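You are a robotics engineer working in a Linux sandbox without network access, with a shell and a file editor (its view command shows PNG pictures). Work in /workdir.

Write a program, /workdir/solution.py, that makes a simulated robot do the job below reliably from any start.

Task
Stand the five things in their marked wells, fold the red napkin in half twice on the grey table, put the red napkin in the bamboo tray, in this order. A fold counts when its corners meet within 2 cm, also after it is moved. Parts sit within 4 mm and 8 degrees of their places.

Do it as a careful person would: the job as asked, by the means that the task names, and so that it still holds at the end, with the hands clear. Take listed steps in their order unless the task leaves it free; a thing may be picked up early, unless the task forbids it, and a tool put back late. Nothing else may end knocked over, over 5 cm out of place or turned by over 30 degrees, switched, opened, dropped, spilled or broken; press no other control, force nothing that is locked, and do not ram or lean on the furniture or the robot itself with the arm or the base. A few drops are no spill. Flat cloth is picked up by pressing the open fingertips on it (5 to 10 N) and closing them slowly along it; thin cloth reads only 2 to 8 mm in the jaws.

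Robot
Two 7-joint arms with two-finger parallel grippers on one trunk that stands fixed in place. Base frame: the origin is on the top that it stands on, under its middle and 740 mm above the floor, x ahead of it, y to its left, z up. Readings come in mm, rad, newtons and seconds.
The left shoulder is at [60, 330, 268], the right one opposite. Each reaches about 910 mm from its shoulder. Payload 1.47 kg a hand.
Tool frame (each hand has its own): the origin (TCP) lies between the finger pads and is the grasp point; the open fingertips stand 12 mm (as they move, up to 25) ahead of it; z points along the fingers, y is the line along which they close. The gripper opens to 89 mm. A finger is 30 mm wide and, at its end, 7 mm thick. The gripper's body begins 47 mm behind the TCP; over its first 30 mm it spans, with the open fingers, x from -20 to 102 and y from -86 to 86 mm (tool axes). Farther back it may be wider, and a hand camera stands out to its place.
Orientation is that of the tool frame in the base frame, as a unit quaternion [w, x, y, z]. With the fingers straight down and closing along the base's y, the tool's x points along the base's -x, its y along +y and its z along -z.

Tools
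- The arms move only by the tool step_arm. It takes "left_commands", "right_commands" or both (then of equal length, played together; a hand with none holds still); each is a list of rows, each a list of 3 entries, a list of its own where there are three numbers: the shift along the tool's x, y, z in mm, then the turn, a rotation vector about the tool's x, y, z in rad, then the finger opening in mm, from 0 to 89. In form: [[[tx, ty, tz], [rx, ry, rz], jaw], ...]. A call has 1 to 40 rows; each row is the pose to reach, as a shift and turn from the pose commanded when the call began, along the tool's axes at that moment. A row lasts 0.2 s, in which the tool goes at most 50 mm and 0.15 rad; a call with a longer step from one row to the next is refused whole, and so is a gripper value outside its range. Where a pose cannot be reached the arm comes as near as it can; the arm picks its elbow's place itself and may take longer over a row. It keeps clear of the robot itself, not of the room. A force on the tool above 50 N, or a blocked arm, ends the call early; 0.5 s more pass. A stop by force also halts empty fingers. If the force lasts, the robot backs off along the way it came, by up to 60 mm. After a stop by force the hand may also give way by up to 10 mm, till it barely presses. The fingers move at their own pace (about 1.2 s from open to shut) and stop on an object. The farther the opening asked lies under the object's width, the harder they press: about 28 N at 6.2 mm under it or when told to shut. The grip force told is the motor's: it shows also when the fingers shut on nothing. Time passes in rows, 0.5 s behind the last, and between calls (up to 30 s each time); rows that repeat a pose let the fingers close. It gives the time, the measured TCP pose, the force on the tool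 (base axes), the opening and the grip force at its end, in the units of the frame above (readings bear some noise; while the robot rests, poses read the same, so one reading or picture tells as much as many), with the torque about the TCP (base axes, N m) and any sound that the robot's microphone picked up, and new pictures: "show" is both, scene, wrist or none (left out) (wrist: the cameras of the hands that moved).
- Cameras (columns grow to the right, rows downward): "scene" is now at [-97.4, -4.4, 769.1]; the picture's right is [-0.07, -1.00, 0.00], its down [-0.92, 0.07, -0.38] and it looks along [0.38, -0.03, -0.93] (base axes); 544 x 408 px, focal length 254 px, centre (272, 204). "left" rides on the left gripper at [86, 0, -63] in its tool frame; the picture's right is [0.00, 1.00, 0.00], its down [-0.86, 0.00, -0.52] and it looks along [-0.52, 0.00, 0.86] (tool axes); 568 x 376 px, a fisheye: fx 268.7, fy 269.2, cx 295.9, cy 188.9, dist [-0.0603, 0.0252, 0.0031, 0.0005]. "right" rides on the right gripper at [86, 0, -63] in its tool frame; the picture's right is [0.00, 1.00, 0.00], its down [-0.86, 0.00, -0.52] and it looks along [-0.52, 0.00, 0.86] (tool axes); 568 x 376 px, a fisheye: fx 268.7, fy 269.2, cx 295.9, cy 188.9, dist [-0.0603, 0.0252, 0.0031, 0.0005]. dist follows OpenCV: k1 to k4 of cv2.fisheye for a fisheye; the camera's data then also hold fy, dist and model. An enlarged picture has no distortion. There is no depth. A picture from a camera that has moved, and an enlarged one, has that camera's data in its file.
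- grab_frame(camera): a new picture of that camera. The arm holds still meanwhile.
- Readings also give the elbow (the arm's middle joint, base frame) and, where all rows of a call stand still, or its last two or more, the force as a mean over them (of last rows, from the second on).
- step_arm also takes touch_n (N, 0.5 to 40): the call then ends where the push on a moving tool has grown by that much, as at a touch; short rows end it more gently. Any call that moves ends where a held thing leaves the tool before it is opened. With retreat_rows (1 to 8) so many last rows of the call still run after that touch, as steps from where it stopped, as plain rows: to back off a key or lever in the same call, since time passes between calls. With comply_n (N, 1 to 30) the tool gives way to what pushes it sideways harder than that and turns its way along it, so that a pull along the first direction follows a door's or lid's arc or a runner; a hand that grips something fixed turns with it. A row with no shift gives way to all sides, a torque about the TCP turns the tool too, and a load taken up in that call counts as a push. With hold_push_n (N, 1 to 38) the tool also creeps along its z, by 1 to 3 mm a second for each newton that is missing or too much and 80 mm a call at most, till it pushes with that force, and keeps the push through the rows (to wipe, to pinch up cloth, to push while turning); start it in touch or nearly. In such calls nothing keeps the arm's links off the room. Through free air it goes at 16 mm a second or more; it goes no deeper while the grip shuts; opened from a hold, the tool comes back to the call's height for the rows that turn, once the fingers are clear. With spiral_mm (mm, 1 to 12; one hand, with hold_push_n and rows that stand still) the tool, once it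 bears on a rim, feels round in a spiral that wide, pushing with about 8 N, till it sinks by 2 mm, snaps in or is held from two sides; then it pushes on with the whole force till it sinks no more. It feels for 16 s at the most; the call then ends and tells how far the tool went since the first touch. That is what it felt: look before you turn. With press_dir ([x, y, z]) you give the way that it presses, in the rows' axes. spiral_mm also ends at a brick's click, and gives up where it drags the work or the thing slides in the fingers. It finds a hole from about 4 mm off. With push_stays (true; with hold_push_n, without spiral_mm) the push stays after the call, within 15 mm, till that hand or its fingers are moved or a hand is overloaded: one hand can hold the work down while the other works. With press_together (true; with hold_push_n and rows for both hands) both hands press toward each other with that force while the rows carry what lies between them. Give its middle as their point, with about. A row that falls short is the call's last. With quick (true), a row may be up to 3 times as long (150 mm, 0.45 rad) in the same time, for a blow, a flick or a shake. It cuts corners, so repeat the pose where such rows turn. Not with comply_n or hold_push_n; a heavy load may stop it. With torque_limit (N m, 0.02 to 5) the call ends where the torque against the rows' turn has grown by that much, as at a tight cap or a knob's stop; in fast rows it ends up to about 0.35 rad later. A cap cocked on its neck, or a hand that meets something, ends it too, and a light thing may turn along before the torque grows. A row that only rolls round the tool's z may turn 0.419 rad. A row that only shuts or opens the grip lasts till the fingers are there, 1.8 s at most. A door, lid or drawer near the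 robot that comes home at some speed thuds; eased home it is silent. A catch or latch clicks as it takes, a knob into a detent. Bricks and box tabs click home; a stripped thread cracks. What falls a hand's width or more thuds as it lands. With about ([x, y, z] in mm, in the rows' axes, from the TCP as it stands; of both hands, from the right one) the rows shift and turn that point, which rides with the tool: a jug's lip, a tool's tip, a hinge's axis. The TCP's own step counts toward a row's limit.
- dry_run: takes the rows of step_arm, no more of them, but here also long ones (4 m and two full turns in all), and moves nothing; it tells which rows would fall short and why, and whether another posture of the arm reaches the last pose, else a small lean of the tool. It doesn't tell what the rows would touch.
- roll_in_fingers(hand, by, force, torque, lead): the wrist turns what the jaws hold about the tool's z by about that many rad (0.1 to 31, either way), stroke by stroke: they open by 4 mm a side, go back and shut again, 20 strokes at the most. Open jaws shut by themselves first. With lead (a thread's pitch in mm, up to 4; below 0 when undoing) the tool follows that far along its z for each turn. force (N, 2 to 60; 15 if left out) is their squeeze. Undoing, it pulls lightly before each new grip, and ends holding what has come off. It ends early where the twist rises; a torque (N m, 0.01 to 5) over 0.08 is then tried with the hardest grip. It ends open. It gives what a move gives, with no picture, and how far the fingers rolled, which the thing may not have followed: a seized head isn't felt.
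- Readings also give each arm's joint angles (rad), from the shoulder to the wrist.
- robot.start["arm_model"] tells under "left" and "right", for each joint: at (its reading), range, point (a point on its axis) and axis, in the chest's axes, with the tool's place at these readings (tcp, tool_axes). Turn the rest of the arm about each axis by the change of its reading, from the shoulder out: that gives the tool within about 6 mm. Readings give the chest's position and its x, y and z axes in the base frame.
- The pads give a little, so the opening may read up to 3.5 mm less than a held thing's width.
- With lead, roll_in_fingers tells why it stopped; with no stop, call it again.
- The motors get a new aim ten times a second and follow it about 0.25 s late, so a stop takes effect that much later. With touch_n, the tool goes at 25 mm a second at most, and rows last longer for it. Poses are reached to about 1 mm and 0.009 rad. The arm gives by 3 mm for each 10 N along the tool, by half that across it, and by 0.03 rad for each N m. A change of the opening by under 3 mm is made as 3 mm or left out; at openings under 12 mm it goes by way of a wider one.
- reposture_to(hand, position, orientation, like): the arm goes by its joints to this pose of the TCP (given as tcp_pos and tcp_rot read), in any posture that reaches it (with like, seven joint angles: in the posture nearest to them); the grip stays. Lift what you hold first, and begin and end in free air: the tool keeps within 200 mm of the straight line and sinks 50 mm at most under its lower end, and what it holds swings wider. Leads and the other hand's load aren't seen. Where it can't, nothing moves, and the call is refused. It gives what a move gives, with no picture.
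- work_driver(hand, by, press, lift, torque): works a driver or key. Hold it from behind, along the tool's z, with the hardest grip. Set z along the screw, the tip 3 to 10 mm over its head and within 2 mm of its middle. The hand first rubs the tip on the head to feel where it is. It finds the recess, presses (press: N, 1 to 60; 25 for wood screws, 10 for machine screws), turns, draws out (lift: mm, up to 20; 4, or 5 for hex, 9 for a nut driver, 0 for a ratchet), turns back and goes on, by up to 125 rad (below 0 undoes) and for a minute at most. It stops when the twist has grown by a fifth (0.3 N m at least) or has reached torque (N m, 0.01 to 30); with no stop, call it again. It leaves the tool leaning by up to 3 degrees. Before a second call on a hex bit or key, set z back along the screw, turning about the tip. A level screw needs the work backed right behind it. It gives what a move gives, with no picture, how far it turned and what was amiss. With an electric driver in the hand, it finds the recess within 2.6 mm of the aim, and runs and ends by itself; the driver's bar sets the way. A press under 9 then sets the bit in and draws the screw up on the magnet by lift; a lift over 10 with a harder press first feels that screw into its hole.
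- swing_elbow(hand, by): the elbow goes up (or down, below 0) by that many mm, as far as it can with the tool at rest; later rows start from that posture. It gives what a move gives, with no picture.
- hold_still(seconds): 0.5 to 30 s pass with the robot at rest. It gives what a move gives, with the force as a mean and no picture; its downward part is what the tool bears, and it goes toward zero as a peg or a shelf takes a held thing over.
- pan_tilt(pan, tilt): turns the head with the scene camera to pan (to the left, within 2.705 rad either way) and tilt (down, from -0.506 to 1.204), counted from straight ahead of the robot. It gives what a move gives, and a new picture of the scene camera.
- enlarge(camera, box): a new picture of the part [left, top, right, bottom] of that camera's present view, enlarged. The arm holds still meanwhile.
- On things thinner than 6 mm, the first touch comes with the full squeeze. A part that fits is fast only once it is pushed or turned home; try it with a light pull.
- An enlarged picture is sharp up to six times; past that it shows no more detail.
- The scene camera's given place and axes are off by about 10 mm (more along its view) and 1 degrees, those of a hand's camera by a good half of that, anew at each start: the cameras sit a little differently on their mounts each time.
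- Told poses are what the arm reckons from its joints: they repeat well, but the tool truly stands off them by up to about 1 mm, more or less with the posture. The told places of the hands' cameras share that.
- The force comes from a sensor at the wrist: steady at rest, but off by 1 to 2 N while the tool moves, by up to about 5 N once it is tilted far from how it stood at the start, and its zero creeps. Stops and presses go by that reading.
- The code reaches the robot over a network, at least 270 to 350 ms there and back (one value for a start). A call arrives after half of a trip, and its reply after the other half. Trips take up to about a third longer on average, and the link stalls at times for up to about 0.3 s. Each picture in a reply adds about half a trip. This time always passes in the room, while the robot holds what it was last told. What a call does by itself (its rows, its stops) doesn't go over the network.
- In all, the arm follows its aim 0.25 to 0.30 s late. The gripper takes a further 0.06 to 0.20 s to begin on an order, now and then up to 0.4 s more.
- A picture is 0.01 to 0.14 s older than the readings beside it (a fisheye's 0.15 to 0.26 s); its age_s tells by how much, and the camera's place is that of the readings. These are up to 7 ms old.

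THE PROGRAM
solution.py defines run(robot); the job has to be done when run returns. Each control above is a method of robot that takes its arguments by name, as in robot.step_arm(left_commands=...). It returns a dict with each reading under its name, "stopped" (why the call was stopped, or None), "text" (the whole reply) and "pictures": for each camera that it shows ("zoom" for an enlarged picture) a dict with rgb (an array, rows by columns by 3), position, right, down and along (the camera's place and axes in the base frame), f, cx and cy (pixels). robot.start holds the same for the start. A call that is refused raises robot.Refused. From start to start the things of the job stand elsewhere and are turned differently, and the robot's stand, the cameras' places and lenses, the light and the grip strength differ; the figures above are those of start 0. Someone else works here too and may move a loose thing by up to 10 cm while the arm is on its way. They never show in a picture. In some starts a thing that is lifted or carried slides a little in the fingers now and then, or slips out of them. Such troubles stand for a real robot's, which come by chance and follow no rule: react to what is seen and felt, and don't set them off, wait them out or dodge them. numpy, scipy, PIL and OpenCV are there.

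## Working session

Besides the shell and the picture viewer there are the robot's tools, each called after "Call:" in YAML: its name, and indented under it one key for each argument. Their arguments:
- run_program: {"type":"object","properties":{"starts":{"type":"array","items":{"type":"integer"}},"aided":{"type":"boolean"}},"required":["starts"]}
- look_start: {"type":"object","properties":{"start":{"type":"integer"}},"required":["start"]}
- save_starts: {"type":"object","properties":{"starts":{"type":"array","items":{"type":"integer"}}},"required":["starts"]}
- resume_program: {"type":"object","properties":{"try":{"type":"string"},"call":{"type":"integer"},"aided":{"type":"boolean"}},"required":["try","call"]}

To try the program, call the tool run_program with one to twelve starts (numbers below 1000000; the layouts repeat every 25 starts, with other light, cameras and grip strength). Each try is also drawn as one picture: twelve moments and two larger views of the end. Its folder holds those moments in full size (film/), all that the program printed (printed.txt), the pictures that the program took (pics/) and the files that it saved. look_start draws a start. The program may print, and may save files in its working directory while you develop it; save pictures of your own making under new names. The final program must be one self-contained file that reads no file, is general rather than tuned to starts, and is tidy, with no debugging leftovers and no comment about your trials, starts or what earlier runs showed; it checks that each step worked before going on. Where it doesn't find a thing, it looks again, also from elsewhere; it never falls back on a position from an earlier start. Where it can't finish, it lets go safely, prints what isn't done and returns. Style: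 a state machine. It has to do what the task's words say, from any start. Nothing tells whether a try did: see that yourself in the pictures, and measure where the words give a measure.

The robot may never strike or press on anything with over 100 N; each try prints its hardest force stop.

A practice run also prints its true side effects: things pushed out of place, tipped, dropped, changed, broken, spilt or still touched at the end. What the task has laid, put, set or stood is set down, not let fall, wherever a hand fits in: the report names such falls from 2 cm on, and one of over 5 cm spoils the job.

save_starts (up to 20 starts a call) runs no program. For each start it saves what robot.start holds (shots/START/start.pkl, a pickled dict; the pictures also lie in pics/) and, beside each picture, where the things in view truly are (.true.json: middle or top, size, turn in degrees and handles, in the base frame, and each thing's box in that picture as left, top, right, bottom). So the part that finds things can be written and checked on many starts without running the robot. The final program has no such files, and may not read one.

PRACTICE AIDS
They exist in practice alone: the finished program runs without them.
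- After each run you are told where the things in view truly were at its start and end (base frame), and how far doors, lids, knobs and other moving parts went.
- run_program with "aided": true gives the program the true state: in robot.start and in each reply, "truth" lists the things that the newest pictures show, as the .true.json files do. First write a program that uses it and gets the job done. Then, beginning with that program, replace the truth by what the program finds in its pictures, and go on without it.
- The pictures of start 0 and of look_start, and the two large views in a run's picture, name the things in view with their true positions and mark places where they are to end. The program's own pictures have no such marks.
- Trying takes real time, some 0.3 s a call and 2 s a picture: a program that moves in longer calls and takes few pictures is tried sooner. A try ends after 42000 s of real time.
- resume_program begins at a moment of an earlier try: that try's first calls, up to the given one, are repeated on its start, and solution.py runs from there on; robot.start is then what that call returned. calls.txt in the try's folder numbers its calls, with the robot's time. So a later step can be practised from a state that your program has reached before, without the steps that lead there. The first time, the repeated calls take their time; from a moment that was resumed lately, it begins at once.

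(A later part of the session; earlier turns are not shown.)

```bash
cd /workdir; cat src/d_cloth.py src/e_hands.py
```

```text
# ---------------------------------------------------------------- the napkin

CLOTH_PLAN = Plan((20, -520), (560, 480), 1.0)
OUTLINE_STEP = 2.0
SIDE = 332.0            # of the open napkin


def redness_of(view):
    """Above zero where a pixel has the napkin's colour; yellow and brown stay below."""
    shades = shades_of(view)
    return shades[..., 1] + np.minimum(shades[..., 2], 0.1)


def evenly(loop, step):
    """A closed line, drawn anew with points about step apart."""
    loop = np.vstack([loop, loop[:1]])
    run = np.r_[0, np.cumsum(length(np.diff(loop, axis=0)))]
    stops = np.linspace(0, run[-1], int(run[-1] / step), endpoint=False)
    return np.stack([np.interp(stops, run, loop[:, k]) for k in (0, 1)], -1)


def area_of(loop):
    """The area within a closed line; below zero if it runs clockwise."""
    return cv2.contourArea(np.asarray(loop, np.float32), True)


def red_patches(view, z):
    """1 for each cell of the plan that shows the napkin's colour at that height."""
    red = CLOTH_PLAN.draw(view, redness_of(view) * view.open_part(), z)
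    level = np.clip(0.45 * cv2.dilate(red, np.ones((7, 7))), 0.17, 0.6)
    return cv2.morphologyEx((red > level).astype(np.uint8), cv2.MORPH_CLOSE, np.ones((3, 3)))


def has_moved(view, outline):
    """Whether the napkin shows well beyond the outline that it had."""
    outside = np.ones(CLOTH_PLAN.places.shape[:2], np.uint8)
    cv2.fillPoly(outside, [CLOTH_PLAN.pixel_of(outline).round().astype(np.int32)], 0)
    beyond = cv2.distanceTransform(outside, cv2.DIST_L2, 3)
    return np.sum(red_patches(view, 2.0) & red_patches(view, 20.0) & (beyond > 8) & (beyond < 60)) > 600


def napkin_outline(view, z=1.0):
    """The outline of the largest red patch at that height, anticlockwise, or None."""
    loops = cv2.findContours(red_patches(view, z), cv2.RETR_EXTERNAL, cv2.CHAIN_APPROX_NONE)[0]
    loop = max(loops, key=cv2.contourArea, default=None)
    if loop is None or cv2.contourArea(loop) < 8000:
        return None
    loop = evenly(CLOTH_PLAN.place_of(loop[:, 0]), OUTLINE_STEP)
    return loop if area_of(loop) > 0 else loop[::-1]


def fit_line(points):
    """A point on the best line, its direction from the first point on, and the points' scatter."""
    middle = points.mean(0)
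    way = np.linalg.svd(points - middle, full_matrices=False)[2][0]
    way = way * np.sign(way @ (points[-1] - points[0]))
    return middle, way, float(np.std((points - middle) @ [-way[1], way[0]]))


def crossing(one, other):
    """Where two lines meet, each given as a point and a direction."""
    along = np.linalg.lstsq(np.array([one[1], -other[1]]).T, other[0] - one[0], rcond=None)[0]
    return one[0] + along[0] * one[1]


def distances(points, loop):
    return length(points[:, None] - loop).min(1)


@dataclass
class Tip:
    """A place where the outline juts out. trust is 1 for a flat, square corner of the cloth."""
    place: np.ndarray
    edges: dict     # the ways in which the outline runs on (1) and back (-1) from it
    trust: float
    index: int      # in the outline


def tips_of(outline, others):
    """The outline's tips. The outlines from other views part from it where the cloth is raised."""
    before, after = outline - np.roll(outline, 10, 0), np.roll(outline, -10, 0) - outline
    bend = wrap(np.arctan2(after[:, 1], after[:, 0]) - np.arctan2(before[:, 1], before[:, 0]))
    tips = []
    while len(tips) < 8 and bend.max() > 0.3:
        best = bend.argmax()
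        near = np.roll(outline, 20 - best, 0)[:41]
        bend[np.arange(best - 20, best + 21) % len(bend)] = 0
        arrival, departure = fit_line(near[:17]), fit_line(near[-17:])
        skew = wrap(angle_of(departure[1]) - angle_of(arrival[1])) - PI / 2
        bluntness = distances(crossing(arrival, departure)[None], near)[0]
        parallax = np.mean([distances(near[10:31], other).mean() for other in others])
        doubts = np.array([skew / 0.3, bluntness / 5, max(arrival[2], departure[2]) / 1.2, parallax / 2])
        place = crossing(arrival, departure) if bluntness < 6 else near[20]
        edges = {1: angle_of(departure[1]), -1: angle_of(-arrival[1])}
        tips.append(Tip(place, edges, 1 / (1 + doubts @ doubts / 2), best))
    return tips


def likely_edges(outline, tips):
    """Pairs of tips, in their order on the outline; those most like the ends of one edge come first."""
    def likeness(pair):
        first, second = pair
        run = (second.index - first.index) % len(outline) * OUTLINE_STEP
        return np.sqrt(first.trust * second.trust) * (0.05 + 1 / (1 + ((run - SIDE) / 30) ** 2))

    pairs = [pair for pair in permutations(tips, 2) if 170 < length(pair[0].place - pair[1].place) < SIDE + 15]
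    return sorted(pairs, key=likeness, reverse=True)


def square_of(outline):
    """The four corners, anticlockwise, of the four-sided figure that best fits the outline,
    and how far the outline strays from it."""
    box = cv2.boxPoints(cv2.minAreaRect(outline.astype(np.float32))).astype(float)
    corners = box if area_of(box) > 0 else box[::-1]
    for _ in range(2):
        ends = [length(outline - corner).argmin() for corner in corners]
        sides = [np.roll(outline, -a, 0)[:(b - a) % len(outline)] for a, b in zip(ends, np.roll(ends, -1))]
        if min(len(side) for side in sides) < 25:
            return corners, np.inf
        lines = [fit_line(side[3:-3]) for side in sides]
        corners = np.array([crossing(lines[i - 1], lines[i]) for i in range(4)])
    frame = evenly(corners, OUTLINE_STEP)
    return corners, max(distances(outline, frame).max(), distances(frame, outline).max())


def middle_line(outline, tips):
    """The ends of the line that halves the napkin, measured off from a side that lies smooth, or None."""
    half, found = int(SIDE / 2 / OUTLINE_STEP), []
    for first, second in permutations(tips, 2):
        edge = np.roll(outline, -first.index, 0)[:(second.index - first.index) % len(outline)]
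        if not 0.9 < len(edge) / 2 / half < 1.15:
            continue
        sides = (np.roll(outline[::-1], first.index, 0)[:half + 15], np.roll(outline, -second.index, 0)[:half + 15])
        lines = [fit_line(points[3:-3]) for points in (edge, *sides)]
        flaws = np.array([(length(second.place - first.place) - SIDE) / 10,
                          *[line[2] / 3 for line in lines], *[lines[0][1] @ line[1] / 0.12 for line in lines[1:]],
                          *[0.25 / tip.trust for tip in (first, second)]])
        ends = [side[np.abs(length(side - tip.place) - SIDE / 2).argmin()]
                for side, tip in zip(sides, (first, second))]
        if np.abs(flaws).max() < 1:
            found.append((flaws @ flaws, np.array(ends)))
    return min(found, key=lambda entry: entry[0])[1] if found and area_of(outline) > 0.8 * SIDE ** 2 else None


def folded_corners(outline, folds):
    """The outline's corners if it has the shape that so many folds give, or None."""
    corners, stray = square_of(outline)
    sides = np.sort(length(corners - np.roll(corners, 1, 0)))
    wanted = np.array([1, 1, 3 - folds, 3 - folds]) * SIDE / 2
    return corners if stray < 12 and np.abs(sides - wanted - 2).max() < 14 else None


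def from_side(corners, way):
    """The corners, beginning with the two of the side that lies farthest along that way."""
    return np.roll(corners, -np.argmax((corners + np.roll(corners, -1, 0)) @ unit(way)), 0)


# ---------------------------------------------------------------- handling cloth

OVER_CLOTH = 33.0       # the TCP's height just before the fingertips touch
PINCH_OPENING = 32.0
PINCH_FORCE = 8.0
STRIP_X = 318.0         # the middle of the strip along y on which the napkin is spread

ASIDE = pose_of((400, -480), 300, PI)  # where the right hand waits
SHOULDERS = {"left": (60, 330, 268), "right": (60, -330, 268)}

# A stage is a dict with a pose for each hand that takes part in a move.


def goals_of(*stages):
    return {hand: [stage[hand] for stage in stages] for hand in stages[0]}


def middle_of(stage):
    return np.mean([pose[:2] for pose in stage.values()], axis=0)


def span_of(stage):
    """From the right hand to the left one; zero if only one takes part."""
    poses = list(stage.values())
    return poses[0][:2] - poses[-1][:2]


def widened(stage, apart):
    """The stage with the hands that far apart."""
    middle, scale = middle_of(stage), apart / max(length(span_of(stage)), 1.0)
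    return {hand: shifted(pose, (pose[:2] - middle) * (scale - 1)) for hand, pose in stage.items()}


@dataclass
class Course:
    """How hanging cloth is laid out: the hands drag it along way, sinking, until they are at end."""
    end: np.ndarray
    way: float
    drop: float         # how far the cloth hangs below the fingertips
    heading: float      # of the hands, or the opposite of it
    lean: float = 0.0   # of the fingers toward the trailing cloth, at the end
    floor: float = 0.0
    drag: float = 45.0  # of the cloth's lower edge, so that it does not curl under

    def leaning(self, hand, xy, z, heading, lean=0.0):
        """A hand's pose; near to or far from its shoulder it leans more, which eases the reach."""
        reach = np.r_[xy + 247 * np.sin(lean) * unit(self.way), z + 247 * np.cos(lean)] - SHOULDERS[hand]
        excess = max(0.0, length(reach) - 600) + min(0.0, length(reach[:2]) - min(210 + z / 2, 310))
        swing = excess / 230 * unit(angle_of(reach)) - lean * unit(self.way)
        return pose_of(xy, z, heading, *turned(swing, -heading))

    def lifting(self, pinches, apart):
        """Stages from the pinches up, and round until the cloth hangs across the course's start."""
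        middle, start = middle_of(pinches), self.end - (self.drop + self.drag) * unit(self.way)
        turn = 0.0
        if len(pinches) == 2:
            across = PI / 4 + (self.way + PI / 4) % PI
            turn = across - PI / 2 - wrap(angle_of(span_of(pinches)) - PI / 2)
        top, stages = self.floor + self.drop + 48, []
        for share, rise in ((0, 0.2), (0, 0.5), (0.08, 0.8), (0.3, 1), (0.65, 1), (1, 1)):
            stages.append({hand: self.leaning(
                hand, middle + share * (start - middle) + turned(pose[:2] - middle, share * turn),
                pose[2] + rise * (top - pose[2]),
                pose[3] + share * (turn + wrap(2 * (self.heading - pose[3] - turn)) / 2))
                for hand, pose in widened(pinches, apart).items()})
        return stages

    def laying(self, hanging):
        """Stages from hanging, down and along, so that the cloth trails behind the hands."""
        drop, drag, run = self.drop, self.drag, self.drop + self.drag
        return [{hand: self.leaning(hand, pose[:2] + ahead * unit(self.way), self.floor + z, pose[3],
                                    self.lean * ahead / run) for hand, pose in hanging.items()}
                for ahead, z in ((0, drop + 48), (0.45 * drag, drop + 24), (drag + 25, drop - 5),
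                                 (run - 25, 55), (run, 37))]


@dataclass
class Handling:
    """A plan for pinching the cloth, lifting it and laying it out anew."""
    pinches: dict
    course: Course
    apart: float        # the hands, while they lift
    widest: float       # and at the most, when they have pulled the cloth taut

    def stages(self):
        lifting = self.course.lifting(self.pinches, self.apart)
        return [{hand: hovering(pose) for hand, pose in self.pinches.items()}, self.pinches,
                *lifting, *self.course.laying(widened(lifting[-1], self.widest))]

    def turned_hands(self):
        """The same plan for each way round that the hands can be."""
        for turns in product((0, PI), repeat=len(self.pinches)):
            yield replace(self, pinches={hand: pose + [0, 0, 0, turn, 0, 0]
                                         for (hand, pose), turn in zip(self.pinches.items(), turns)})


def roomiest(rig, plans, obstacles):
    """Those ways to carry out the plans that the arms can follow, the roomiest first."""
    plans = [way for plan in plans for way in plan.turned_hands()]
    rooms = [rig.room_along(goals_of(*plan.stages()), obstacles) for plan in plans]
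    return [plans[i] for i in np.argsort(rooms)[::-1] if rooms[i] > 5]


def corner_pinch(tip, side):
    """A pinch at a tip that closes along the edge that leaves it (side 1) or comes to it (-1)."""
    along = tip.edges[side]
    inward = along + side * PI / 2
    return pose_of(tip.place + 23 * unit(along) + 14 * unit(inward), OVER_CLOTH, inward)


def spreading(pinches, side, limit):
    """Lays the cloth along the strip, toward side of y, and keeps it short of y = limit."""
    end = limit - (25 if side > 0 else 345)
    course = Course(np.array([STRIP_X, end]), side * PI / 2, SIDE - 30, PI / 2)
    return Handling(pinches, course, min(length(span_of(pinches)) - 20, 215), SIDE - 50)


def spreadings(first, second, limit):
    """Plans for spreading the cloth, same face up, by two tips in their order on the outline."""
    one, other = corner_pinch(first, 1), corner_pinch(second, -1)
    return [spreading({"left": one, "right": other}, -1, limit),
            spreading({"left": other, "right": one}, 1, limit)]


def draggings(pinch, limit):
    """Plans for drawing the cloth out along the strip with one hand."""
    course = Course(np.array([STRIP_X, limit - 25]), PI / 2, SIDE + 40, PI / 2)
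    return [Handling({hand: pinch}, course, 0.0, 0.0) for hand in HANDS]


def halvings(ends, end, way, **course):
    """Plans for lifting the cloth by the line between two places on its edges, so that it hangs doubled."""
    along = angle_of(ends[1] - ends[0])
    poses = [pose_of(end + side * 16 * unit(along), OVER_CLOTH, along) for end, side in zip(ends, (1, -1))]
    apart = length(poses[0][:2] - poses[1][:2]) - 5
    course = Course(np.array(end), way, SIDE / 2 - 16, way + PI / 2, 0.5, **course)
    return [Handling(dict(zip(HANDS, order)), course, apart, apart) for order in (poses, poses[::-1])]


def take_up_position(rig, plans):
    """Brings the hands over the pinches of the first plan that the robot can carry out."""
    for plan in islice(plans, 10):
        stages = plan.stages()
        try:
            rig.park_left()
            rig.travel("right", stages[0].get("right", ASIDE), PINCH_OPENING)
            if "left" in stages[0]:
                rig.travel("left", stages[0]["left"], PINCH_OPENING)
        except Trouble:
            continue
        if rig.reaches(goals_of(*stages)):
            return plan
    raise Trouble("there is no way to take hold of the napkin")


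def pinch_cloth(rig, pinches, opening, drift):
    """Presses the open fingertips on the cloth and shuts them along it, while the hands drift."""
    rig.move(goals_of({hand: raised(pose, 25) for hand, pose in pinches.items()}, pinches), 35, opening)
    openings = np.r_[[opening] * 7, np.linspace(opening, 0, int(opening / 5) + 1)[1:], 0]
    rig.play({hand: [shifted(rig.pose(hand), np.multiply(drift, 1 - now / opening)) for now in openings]
              for hand in pinches}, dict.fromkeys(pinches, openings), hold_push_n=PINCH_FORCE)
    rig.play({hand: [raised(rig.pose(hand), 14)] for hand in pinches})
    rig.aim.update({hand: rig.measured(hand) for hand in pinches})


def holds_cloth(rig, hand):
    return 0.8 < rig.gap(hand) < 16


def take_hold(rig, pinches, opening, drift=(0, 0)):
    """Pinches the cloth; a hand that comes up empty tries again, more widely."""
    for wider in (0, 8, 18):
        pinch_cloth(rig, pinches, opening + wider, drift)
        pinches = {hand: pose for hand, pose in pinches.items() if not holds_cloth(rig, hand)}
        if not pinches:
            return
    raise Trouble("the napkin does not come up in the fingers")


def carry_cloth(rig, stages, stride):
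    rig.move(goals_of(*stages), stride)
    for hand in stages[0]:
        if not holds_cloth(rig, hand):
            raise Trouble(f"the {hand} hand does not hold the napkin")


def smooth_out(rig, hands):
    """Undoes corner pinches: the fingers open pressed on the cloth, the outer one drawing the corner out."""
    stage = {hand: rig.pose(hand) for hand in hands}
    apart = length(span_of(stage))
    openings = np.r_[np.zeros(7), np.linspace(0, 36, 10), 36]
    stages = [widened(stage, apart + opening * 1.1) for opening in openings]
    rig.play(goals_of(*stages), dict.fromkeys(hands, openings), hold_push_n=4)


def lift_off(rig, hands, aside=(0, 0)):
    poses = {hand: shifted(rig.pose(hand), aside) for hand in hands}
    stages = [{hand: raised(pose, 12) for hand, pose in poses.items()},
              *({hand: pose_of(pose, z, pose[3]) for hand, pose in poses.items()} for z in (100, HOVER))]
    if rig.play(rig.lines(goals_of(*stages), 35)):
        rig.move(goals_of(*stages[1:]), 35)


def lay_doubled(rig, plan, aside):
    """Lifts the pinched line, lays the doubled cloth out and brushes the fold flat in leaving."""
    stages = plan.course.lifting({hand: pose_of(rig.pose(hand), OVER_CLOTH + 15, pose[3])
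                                  for hand, pose in plan.pinches.items()}, plan.apart)
    carry_cloth(rig, stages, 25)
    carry_cloth(rig, plan.course.laying(stages[-1]), 25)
    rig.set_jaws(HANDS, 26)
    lift_off(rig, HANDS, aside * unit(plan.course.way))
```

```bash
cd /workdir; cat src/f_job.py
```

```text
# ---------------------------------------------------------------- the job

# Poses of the right hand from which its camera looks.
LOOKOUTS = (pose_of((323, -200), 315, PI, 0.3), pose_of((450, -80), 320, PI, 0.54),
            pose_of((323, 100), 315, PI, 0.3))
OVERVIEWS = (pose_of((510, -330), 250, 2.85, 0.92), pose_of((440, -540), 260, 2.05, 0.92),
             pose_of((450, -100), 260, -2.1, 0.92))
WELL_VIEWS = (((-50, -20), 130, -0.3, 0.0), ((-90, -60), 140, 1.7, 0.6), ((-10, -40), 170, 2.97, 0.54))

TABLE_FRONT = 495.0
FOLD_OPENING = 46.0
FOLD_DRIFT = 0.0
MOST_TROUBLES = 14
MOST_SPREADS = 12


class Job:
    """The state machine: each state is a method that returns the next one."""

    def __init__(self, robot):
        self.rig = Rig(robot)
        self.troubles = 0
        self.tray = None                # x, y, turn
        self.wells = {}                 # label: number of its well
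        self.waiting = list(KINDS)      # the things that are not in their wells yet
        self.places = {}                # kind: where it stands on the table
        self.held = None                # the thing in the right hand
        self.grip = None                # the pose in which it was gripped
        self.upright = None             # its axis, in the tool frame
        self.spreads = 0
        self.folds = 0
        self.crease = None              # the way from the napkin's middle to its newest fold
        self.outline = None
        self.tips = []
        self.marks = None               # the line to fold along, or the folded napkin's corners
        self.stowed = False

    def run(self):
        state = self.locate_tray
        while state:
            try:
                state = state()
            except (Trouble, self.rig.robot.Refused) as trouble:
                print("Trouble:", trouble)
                self.troubles += 1
                state = self.recover if self.troubles <= MOST_TROUBLES + 2 else None
        self.report()

    def report(self):
        undone = [f"the {kind.name} is not in its well" for kind in self.waiting]
        undone += ["the napkin is not folded twice"] * (self.folds < 2)
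        undone += ["the napkin is not in the tray"] * (not self.stowed)
        print("Not done: " + "; ".join(undone) + "." if undone else "The job is done.")

    # ---- after trouble

    def recover(self):
        """Sets down what the hands hold, lifts them clear, and starts over from looking."""
        rig = self.rig
        if self.held and self.still_held():
            self.put_back()
        self.held = None
        if any(holds_cloth(rig, hand) for hand in HANDS):
            self.lay_down()
        for hand in HANDS:
            if rig.gap(hand) < 80:
                rig.set_jaws([hand], min(89.0, max(30.0, rig.gap(hand) + 14)))
        rig.play(rig.lines({hand: [hovering(rig.pose(hand))] for hand in HANDS}, 25))
        return self.locate_tray if self.troubles < MOST_TROUBLES else None

    def still_held(self):
        return abs(self.rig.gap("right") - 2 * self.held.radius + 1) < 4.5

    def put_back(self):
        """Stands the held thing where it was taken from."""
        rig, pose = self.rig, self.rig.pose("right")
        way = carry_poses(self.held, self.grip, self.well_of(self.held), pose[3])
        lifted = raised(pose, max(0.0, way[0][2] - pose[2]))
        by_the_middle = [way[1]] if pose[1] > way[1][1] else []
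        rig.move({"right": [lifted, *by_the_middle, way[0], raised(self.grip, 30)]}, 30)
        rig.feel({"right": [raised(self.grip, -8)]}, 3, 3)

    def lay_down(self):
        """Lowers cloth that still hangs in the fingers onto the free part of the table."""
        rig = self.rig
        stage = {hand: rig.pose(hand) for hand in HANDS if holds_cloth(rig, hand)}
        if max(pose[2] for pose in stage.values()) > 70:
            for hand in set(HANDS) - set(stage):
                rig.play(rig.lines({hand: [raised(rig.pose(hand), 60)]}))
                rig.park_left() if hand == "left" else rig.travel(hand, ASIDE)
            shift = (STRIP_X, self.free_limit() - 170) - middle_of(stage)
            high = {hand: raised(pose, max(0.0, 330 - pose[2])) for hand, pose in stage.items()}
            stage = {hand: shifted(pose, shift) for hand, pose in high.items()}
            low = {hand: pose_of(pose, 110, pose[3]) for hand, pose in stage.items()}
            rig.play(rig.lines(goals_of(high, stage, low), 35))
        rig.feel({hand: [pose_of(rig.pose(hand), OVER_CLOTH + 5, rig.pose(hand)[3])] for hand in stage}, 5, 5)

    # ---- the tray

    def locate_tray(self):
        self.rig.park_left()
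        for pose in (*LOOKOUTS[::-1], *OVERVIEWS):
            self.rig.travel("right", pose, 89)
            tray = find_tray(self.rig.look("right"))
            if tray is not None:
                if self.tray is None or length((tray - self.tray) * (1, 1, 150)) > 14:
                    self.tray = tray
                return self.measure_wells if self.waiting else self.survey_napkin
        raise Trouble("the tray does not show")

    def measure_wells(self):
        """Sees the empty wells from three sides, which also tells how the hand's camera sits."""
        rig, sightings, fix = self.rig, [], self.rig.fix["right"]
        empty = [self.wells[kind.label] for kind in self.waiting] if self.wells else list(range(5))
        for offset, z, heading, pitch in WELL_VIEWS:
            pose = pose_of(on_tray(self.tray, offset), z, heading + self.tray[2], pitch)
            rig.travel("right", hovering(pose) if len(empty) < 5 else pose, 89)
            wells, reach = on_tray(self.tray, WELLS), 14 if sightings or self.wells else 35
            around = corners_of(wells.min(0) - reach - 25, wells.max(0) + reach + 25)
            view = rig.look("right", at_height(around, WELL_TOP))
            found = find_wells(view, self.tray, empty, reach)
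            if len(found) >= (1 if self.wells else 3):
                sightings.append((view, list(found), view.project(at_height(list(found.values()), WELL_TOP))))
                self.tray, rig.fix["right"], miss = calibrate(sightings, self.tray, fix, bool(self.wells))
                if miss > 3:
                    rig.fix["right"] = fix
                    raise Trouble("the wells do not lie in their row")
        if len(sightings) < (1 if self.wells else 3):
            raise Trouble("the wells do not show")
        self.wells = self.wells or read_labels(view, self.tray)
        return self.survey_things

    def well_of(self, kind):
        return on_tray(self.tray, WELLS[self.wells[kind.label]])

    # ---- the five things

    def survey_things(self):
        """Finds the things that still stand on the table."""
        views, plan = [], Plan((40, -560), (540, 100), 2.0)
        free = ((length(plan.places) > 120) & (beyond_tray(self.tray, plan.places) > 5)
                & (length(plan.places - self.rig.arms["right"].foot) > 75))
        for pose in (*OVERVIEWS, *LOOKOUTS[:2]):
            self.rig.travel("right", pose, 89)
            views.append(self.rig.look("right"))
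            if len(views) > 1:
                self.places = find_things(views, self.waiting, plan, free)
                if len(self.places) == len(self.waiting):
                    break
        if not self.places:
            raise Trouble(f"the {self.waiting[0].name} does not show")
        return self.pick

    def approach(self):
        """Brings the open hand near a thing that it can grip. Returns its kind, hold and heading."""
        rig, placing = self.rig, PLACING_HEADING + self.tray[2]
        for kind, place in self.places.items():
            ways = ways_to_grip(rig.arms["right"], kind, self.places, self.well_of(kind), placing)
            for hold, heading in islice(ways, 12):
                grip = grip_pose(hold, place, 0.0, heading)
                try:
                    rig.travel("right", approach_pose(grip), kind.opening)
                except Trouble:
                    continue
                carry = carry_poses(hold, grip, self.well_of(kind), placing)
                if rig.reaches({"right": [raised(grip, 40), grip, *carry[:2]]}):
                    return kind, hold, heading
        raise Trouble("there is no way to grip a thing")

    def pick(self):
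        rig = self.rig
        kind, hold, heading = self.approach()
        place = trace_top(rig.look("right"), kind, self.places[kind], 0.0, 12.0)
        if place is None:
            raise Trouble(f"the {kind.name} is not where it was seen")
        self.grip = grip_pose(hold, place, 0.0, heading)
        rig.move({"right": [raised(self.grip, 60), self.grip]}, 22)
        rig.set_jaws(["right"], 2 * kind.radius - 8)
        self.held, self.upright = hold, rig.measured("right")[1].T @ UP
        if not self.still_held():
            raise Trouble(f"the {kind.name} is not in the fingers")
        return self.carry

    def carry(self):
        way = carry_poses(self.held, self.grip, self.well_of(self.held), PLACING_HEADING + self.tray[2])
        self.rig.move({"right": way}, 35)
        if not self.still_held():
            raise Trouble(f"the {self.held.name} has left the fingers")
        return self.place

    def aim_at_well(self):
        """The pose that has the held thing's foot over its well, from one picture of both."""
        rig, kind = self.rig, self.held
        number, pose = self.wells[kind.label], rig.pose("right")
        top = pose[:2] + kind.reach * unit(pose[3])
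        view = rig.look("right", np.vstack([
            at_height(top + ring(8) * (kind.top + 10), CARRY_HEIGHT + kind.height),
            at_height(self.well_of(kind) + ring(8) * (kind.top + 20), WELL_TOP)]))
        well = find_wells(view, self.tray, [number], 6).get(number)
        top = trace_top(view, kind, top, CARRY_HEIGHT, 6.0, np.ones(view.rgb.shape[:2], np.float32))
        if well is None or top is None:
            raise Trouble(f"the {kind.name} and its well do not both show")
        self.tray[:2] += well - self.well_of(kind)
        foot = top - kind.height * (rig.measured("right")[1] @ self.upright)[:2]
        return shifted(pose, well - foot)

    def place(self):
        """Lowers the thing by touch; where it meets the rim, it is tried a little to each side."""
        rig, kind, above = self.rig, self.held, self.aim_at_well()
        low = raised(above, WELL_TOP + 8 - CARRY_HEIGHT)
        seat = raised(above, TRAY_FLOOR - CARRY_HEIGHT)
        rig.move({"right": [above, raised(low, 10)]}, 25)
        for offset in ((0, 0), *(2.0 * ring(6))):
            rig.move({"right": [shifted(low, offset)]}, 5)
            rig.feel({"right": [raised(shifted(seat, offset), -4)]}, 2.5, 3)
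            if not self.still_held():
                raise Trouble(f"the {kind.name} has left the fingers")
            if rig.measured("right")[0][2] - seat[2] < 8:
                rig.set_jaws(["right"], 2 * kind.radius + 12)
                rig.move({"right": [shifted(above, offset)]}, 25)
                return self.check_seat
            rig.move({"right": [shifted(low, offset)]}, 10)
        raise Trouble(f"the {kind.name} does not go into its well")

    def check_seat(self):
        """Looks for the thing's top over its well, from farther back if it does not show."""
        rig, kind, self.held = self.rig, self.held, None
        pose = rig.pose("right")
        for back, up in ((0, 0), (40, 20), (20, 70)):
            rig.travel("right", raised(shifted(pose, -back * unit(pose[3])), up), 89 if back else None)
            top = trace_top(rig.look("right"), kind, self.well_of(kind), TRAY_FLOOR, 5.0)
            if top is not None and length(top - self.well_of(kind)) < 5:
                self.waiting = [other for other in self.waiting if other.name != kind.name]
                return self.survey_things if self.waiting else self.survey_napkin
        raise Trouble(f"the {kind.name} does not show in its well")

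    # ---- the napkin

    def free_limit(self):
        """The y up to which the table is free for the napkin."""
        return min(100.0, on_tray(self.tray, corners_of(-TRAY_SIZE / 2, TRAY_SIZE / 2))[:, 1].min() - 35)

    def safe_ways(self, plans):
        """The ways to carry out the plans that keep the hands off the tray and what stands in it."""
        seated = np.c_[at_height(on_tray(self.tray, WELLS), 52), WELL_RADII + 10]
        rim = evenly(on_tray(self.tray, corners_of(*TRAY_OPEN)), 5.0)
        return roomiest(self.rig, [plan for plan in plans if all(
            pose[0] < TABLE_FRONT - 8 and length(rim - pose[:2]).min() > 34
            for pose in plan.pinches.values())], seated)

    def napkin_outlines(self, poses, count):
        """The napkin's outline from that many of the poses."""
        self.rig.park_left()
        outlines = []
        for pose in (*poses, *OVERVIEWS):
            self.rig.travel("right", pose, 89)
            outline = napkin_outline(self.rig.look("right"))
            outlines += [] if outline is None else [outline]
            if len(outlines) == count:
                return outlines
        raise Trouble("the napkin does not show")

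    def survey_napkin(self):
        """Checks the folds that were made; without any, finds a line to fold along or tips to spread by."""
        if self.folds:
            self.outline, = self.napkin_outlines(LOOKOUTS[1:], 1)
            self.marks = folded_corners(self.outline, self.folds)
            if self.marks is not None:
                return self.fold_again if self.folds == 1 else self.stow
            self.folds = 0
        first, self.outline, last = self.napkin_outlines(LOOKOUTS, 3)
        self.tips = tips_of(self.outline, (first, last))
        self.marks = middle_line(self.outline, self.tips)
        if self.marks is not None:
            return self.fold_once
        return self.spread if self.spreads < MOST_SPREADS else None

    def ways_to_spread(self):
        """By two tips that may end one edge; failing that, by one tip or by the middle."""
        limit = self.free_limit()
        for first, second in likely_edges(self.outline, self.tips)[:6]:
            yield from self.safe_ways(spreadings(first, second, limit))[:2]
        for tip in sorted(self.tips, key=lambda tip: -tip.trust):
            yield from self.safe_ways(draggings(corner_pinch(tip, 1), limit))[:1]
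        yield from self.safe_ways(draggings(pose_of(self.outline.mean(0), OVER_CLOTH, PI / 2), limit))

    def spread(self):
        """Hangs the napkin from its tips, pulls it taut and lays it out on the table."""
        rig = self.rig
        self.spreads += 1
        plan = take_up_position(rig, self.ways_to_spread())
        hands = list(plan.pinches)
        take_hold(rig, plan.pinches, PINCH_OPENING)
        stages = plan.course.lifting(plan.pinches, plan.apart)
        carry_cloth(rig, stages, 45)
        rig.feel(goals_of(widened(stages[-1], plan.widest + 12)), 4, 3)
        hanging = widened(stages[-1], length(span_of({hand: rig.pose(hand) for hand in hands})) - 6)
        carry_cloth(rig, plan.course.laying(hanging), 35)
        smooth_out(rig, hands)
        lift_off(rig, hands)
        return self.survey_napkin

    def reach_for(self, plans):
        """Brings the hands over the flat napkin, and checks that it still lies as it was seen."""
        ways = self.safe_ways(plans)
        if not ways:
            return None
        plan = take_up_position(self.rig, ways)
        if has_moved(self.rig.look("right"), self.outline):
            raise Trouble("the napkin is not where it was seen")
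        return plan

    def fold_once(self):
        """Lifts the napkin by its middle line and lays it down doubled."""
        plan = self.reach_for(halvings(self.marks, (STRIP_X, self.free_limit() - 200), -PI / 2))
        if plan is None:
            return self.spread
        take_hold(self.rig, plan.pinches, 36)
        self.folds, self.crease = 1, plan.course.way
        lay_doubled(self.rig, plan, 22)
        return self.survey_napkin

    def fold_again(self):
        """Does the same across. The hand at the fold goes first: it raises both layers for the other."""
        rig, corners = self.rig, from_side(self.marks, self.crease)
        ends = corners.reshape(2, 2, 2).mean(1)
        plan = self.reach_for(halvings(ends, (425, min(-25, self.free_limit() - 85)), 0.0))
        if plan is None:
            self.folds = 0
            return self.survey_napkin
        first, second = sorted(HANDS, key=lambda hand: length(plan.pinches[hand][:2] - ends[0]))
        across = unit(angle_of(corners[1] - corners[0]))
        drift = FOLD_DRIFT * across * np.sign(across[0])
        take_hold(rig, {first: plan.pinches[first]}, FOLD_OPENING, drift)
        rig.move({first: [raised(rig.pose(first), 15)]})
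        take_hold(rig, {second: plan.pinches[second]}, FOLD_OPENING, drift)
        self.folds, self.crease = 2, plan.course.way
        lay_doubled(rig, plan, 22)
        return self.survey_napkin

    def stow(self):
        """Takes the folded napkin by its fold, one finger pinning it, and lays it in the tray."""
        corners = from_side(self.marks, self.crease)
        inward = unit(angle_of(corners[1] - corners[0]) + PI / 2)
        plan = self.reach_for(halvings(corners[:2] + 8 * inward, on_tray(self.tray, (114, -24)), self.tray[2],
                                       floor=TRAY_FLOOR, drag=28))
        if plan is None:
            raise Trouble("there is no way to bring the napkin to the tray")
        take_hold(self.rig, plan.pinches, 40, 22 * inward)
        lay_doubled(self.rig, plan, 6)
        return self.check_tray

    def check_tray(self):
        outline, = self.napkin_outlines(LOOKOUTS[::-1], 1)
        self.stowed = beyond_tray(self.tray, outline).max() < 5 and folded_corners(outline, 2) is not None
        return None if self.stowed else self.survey_napkin


def run(robot):
    Job(robot).run()
```

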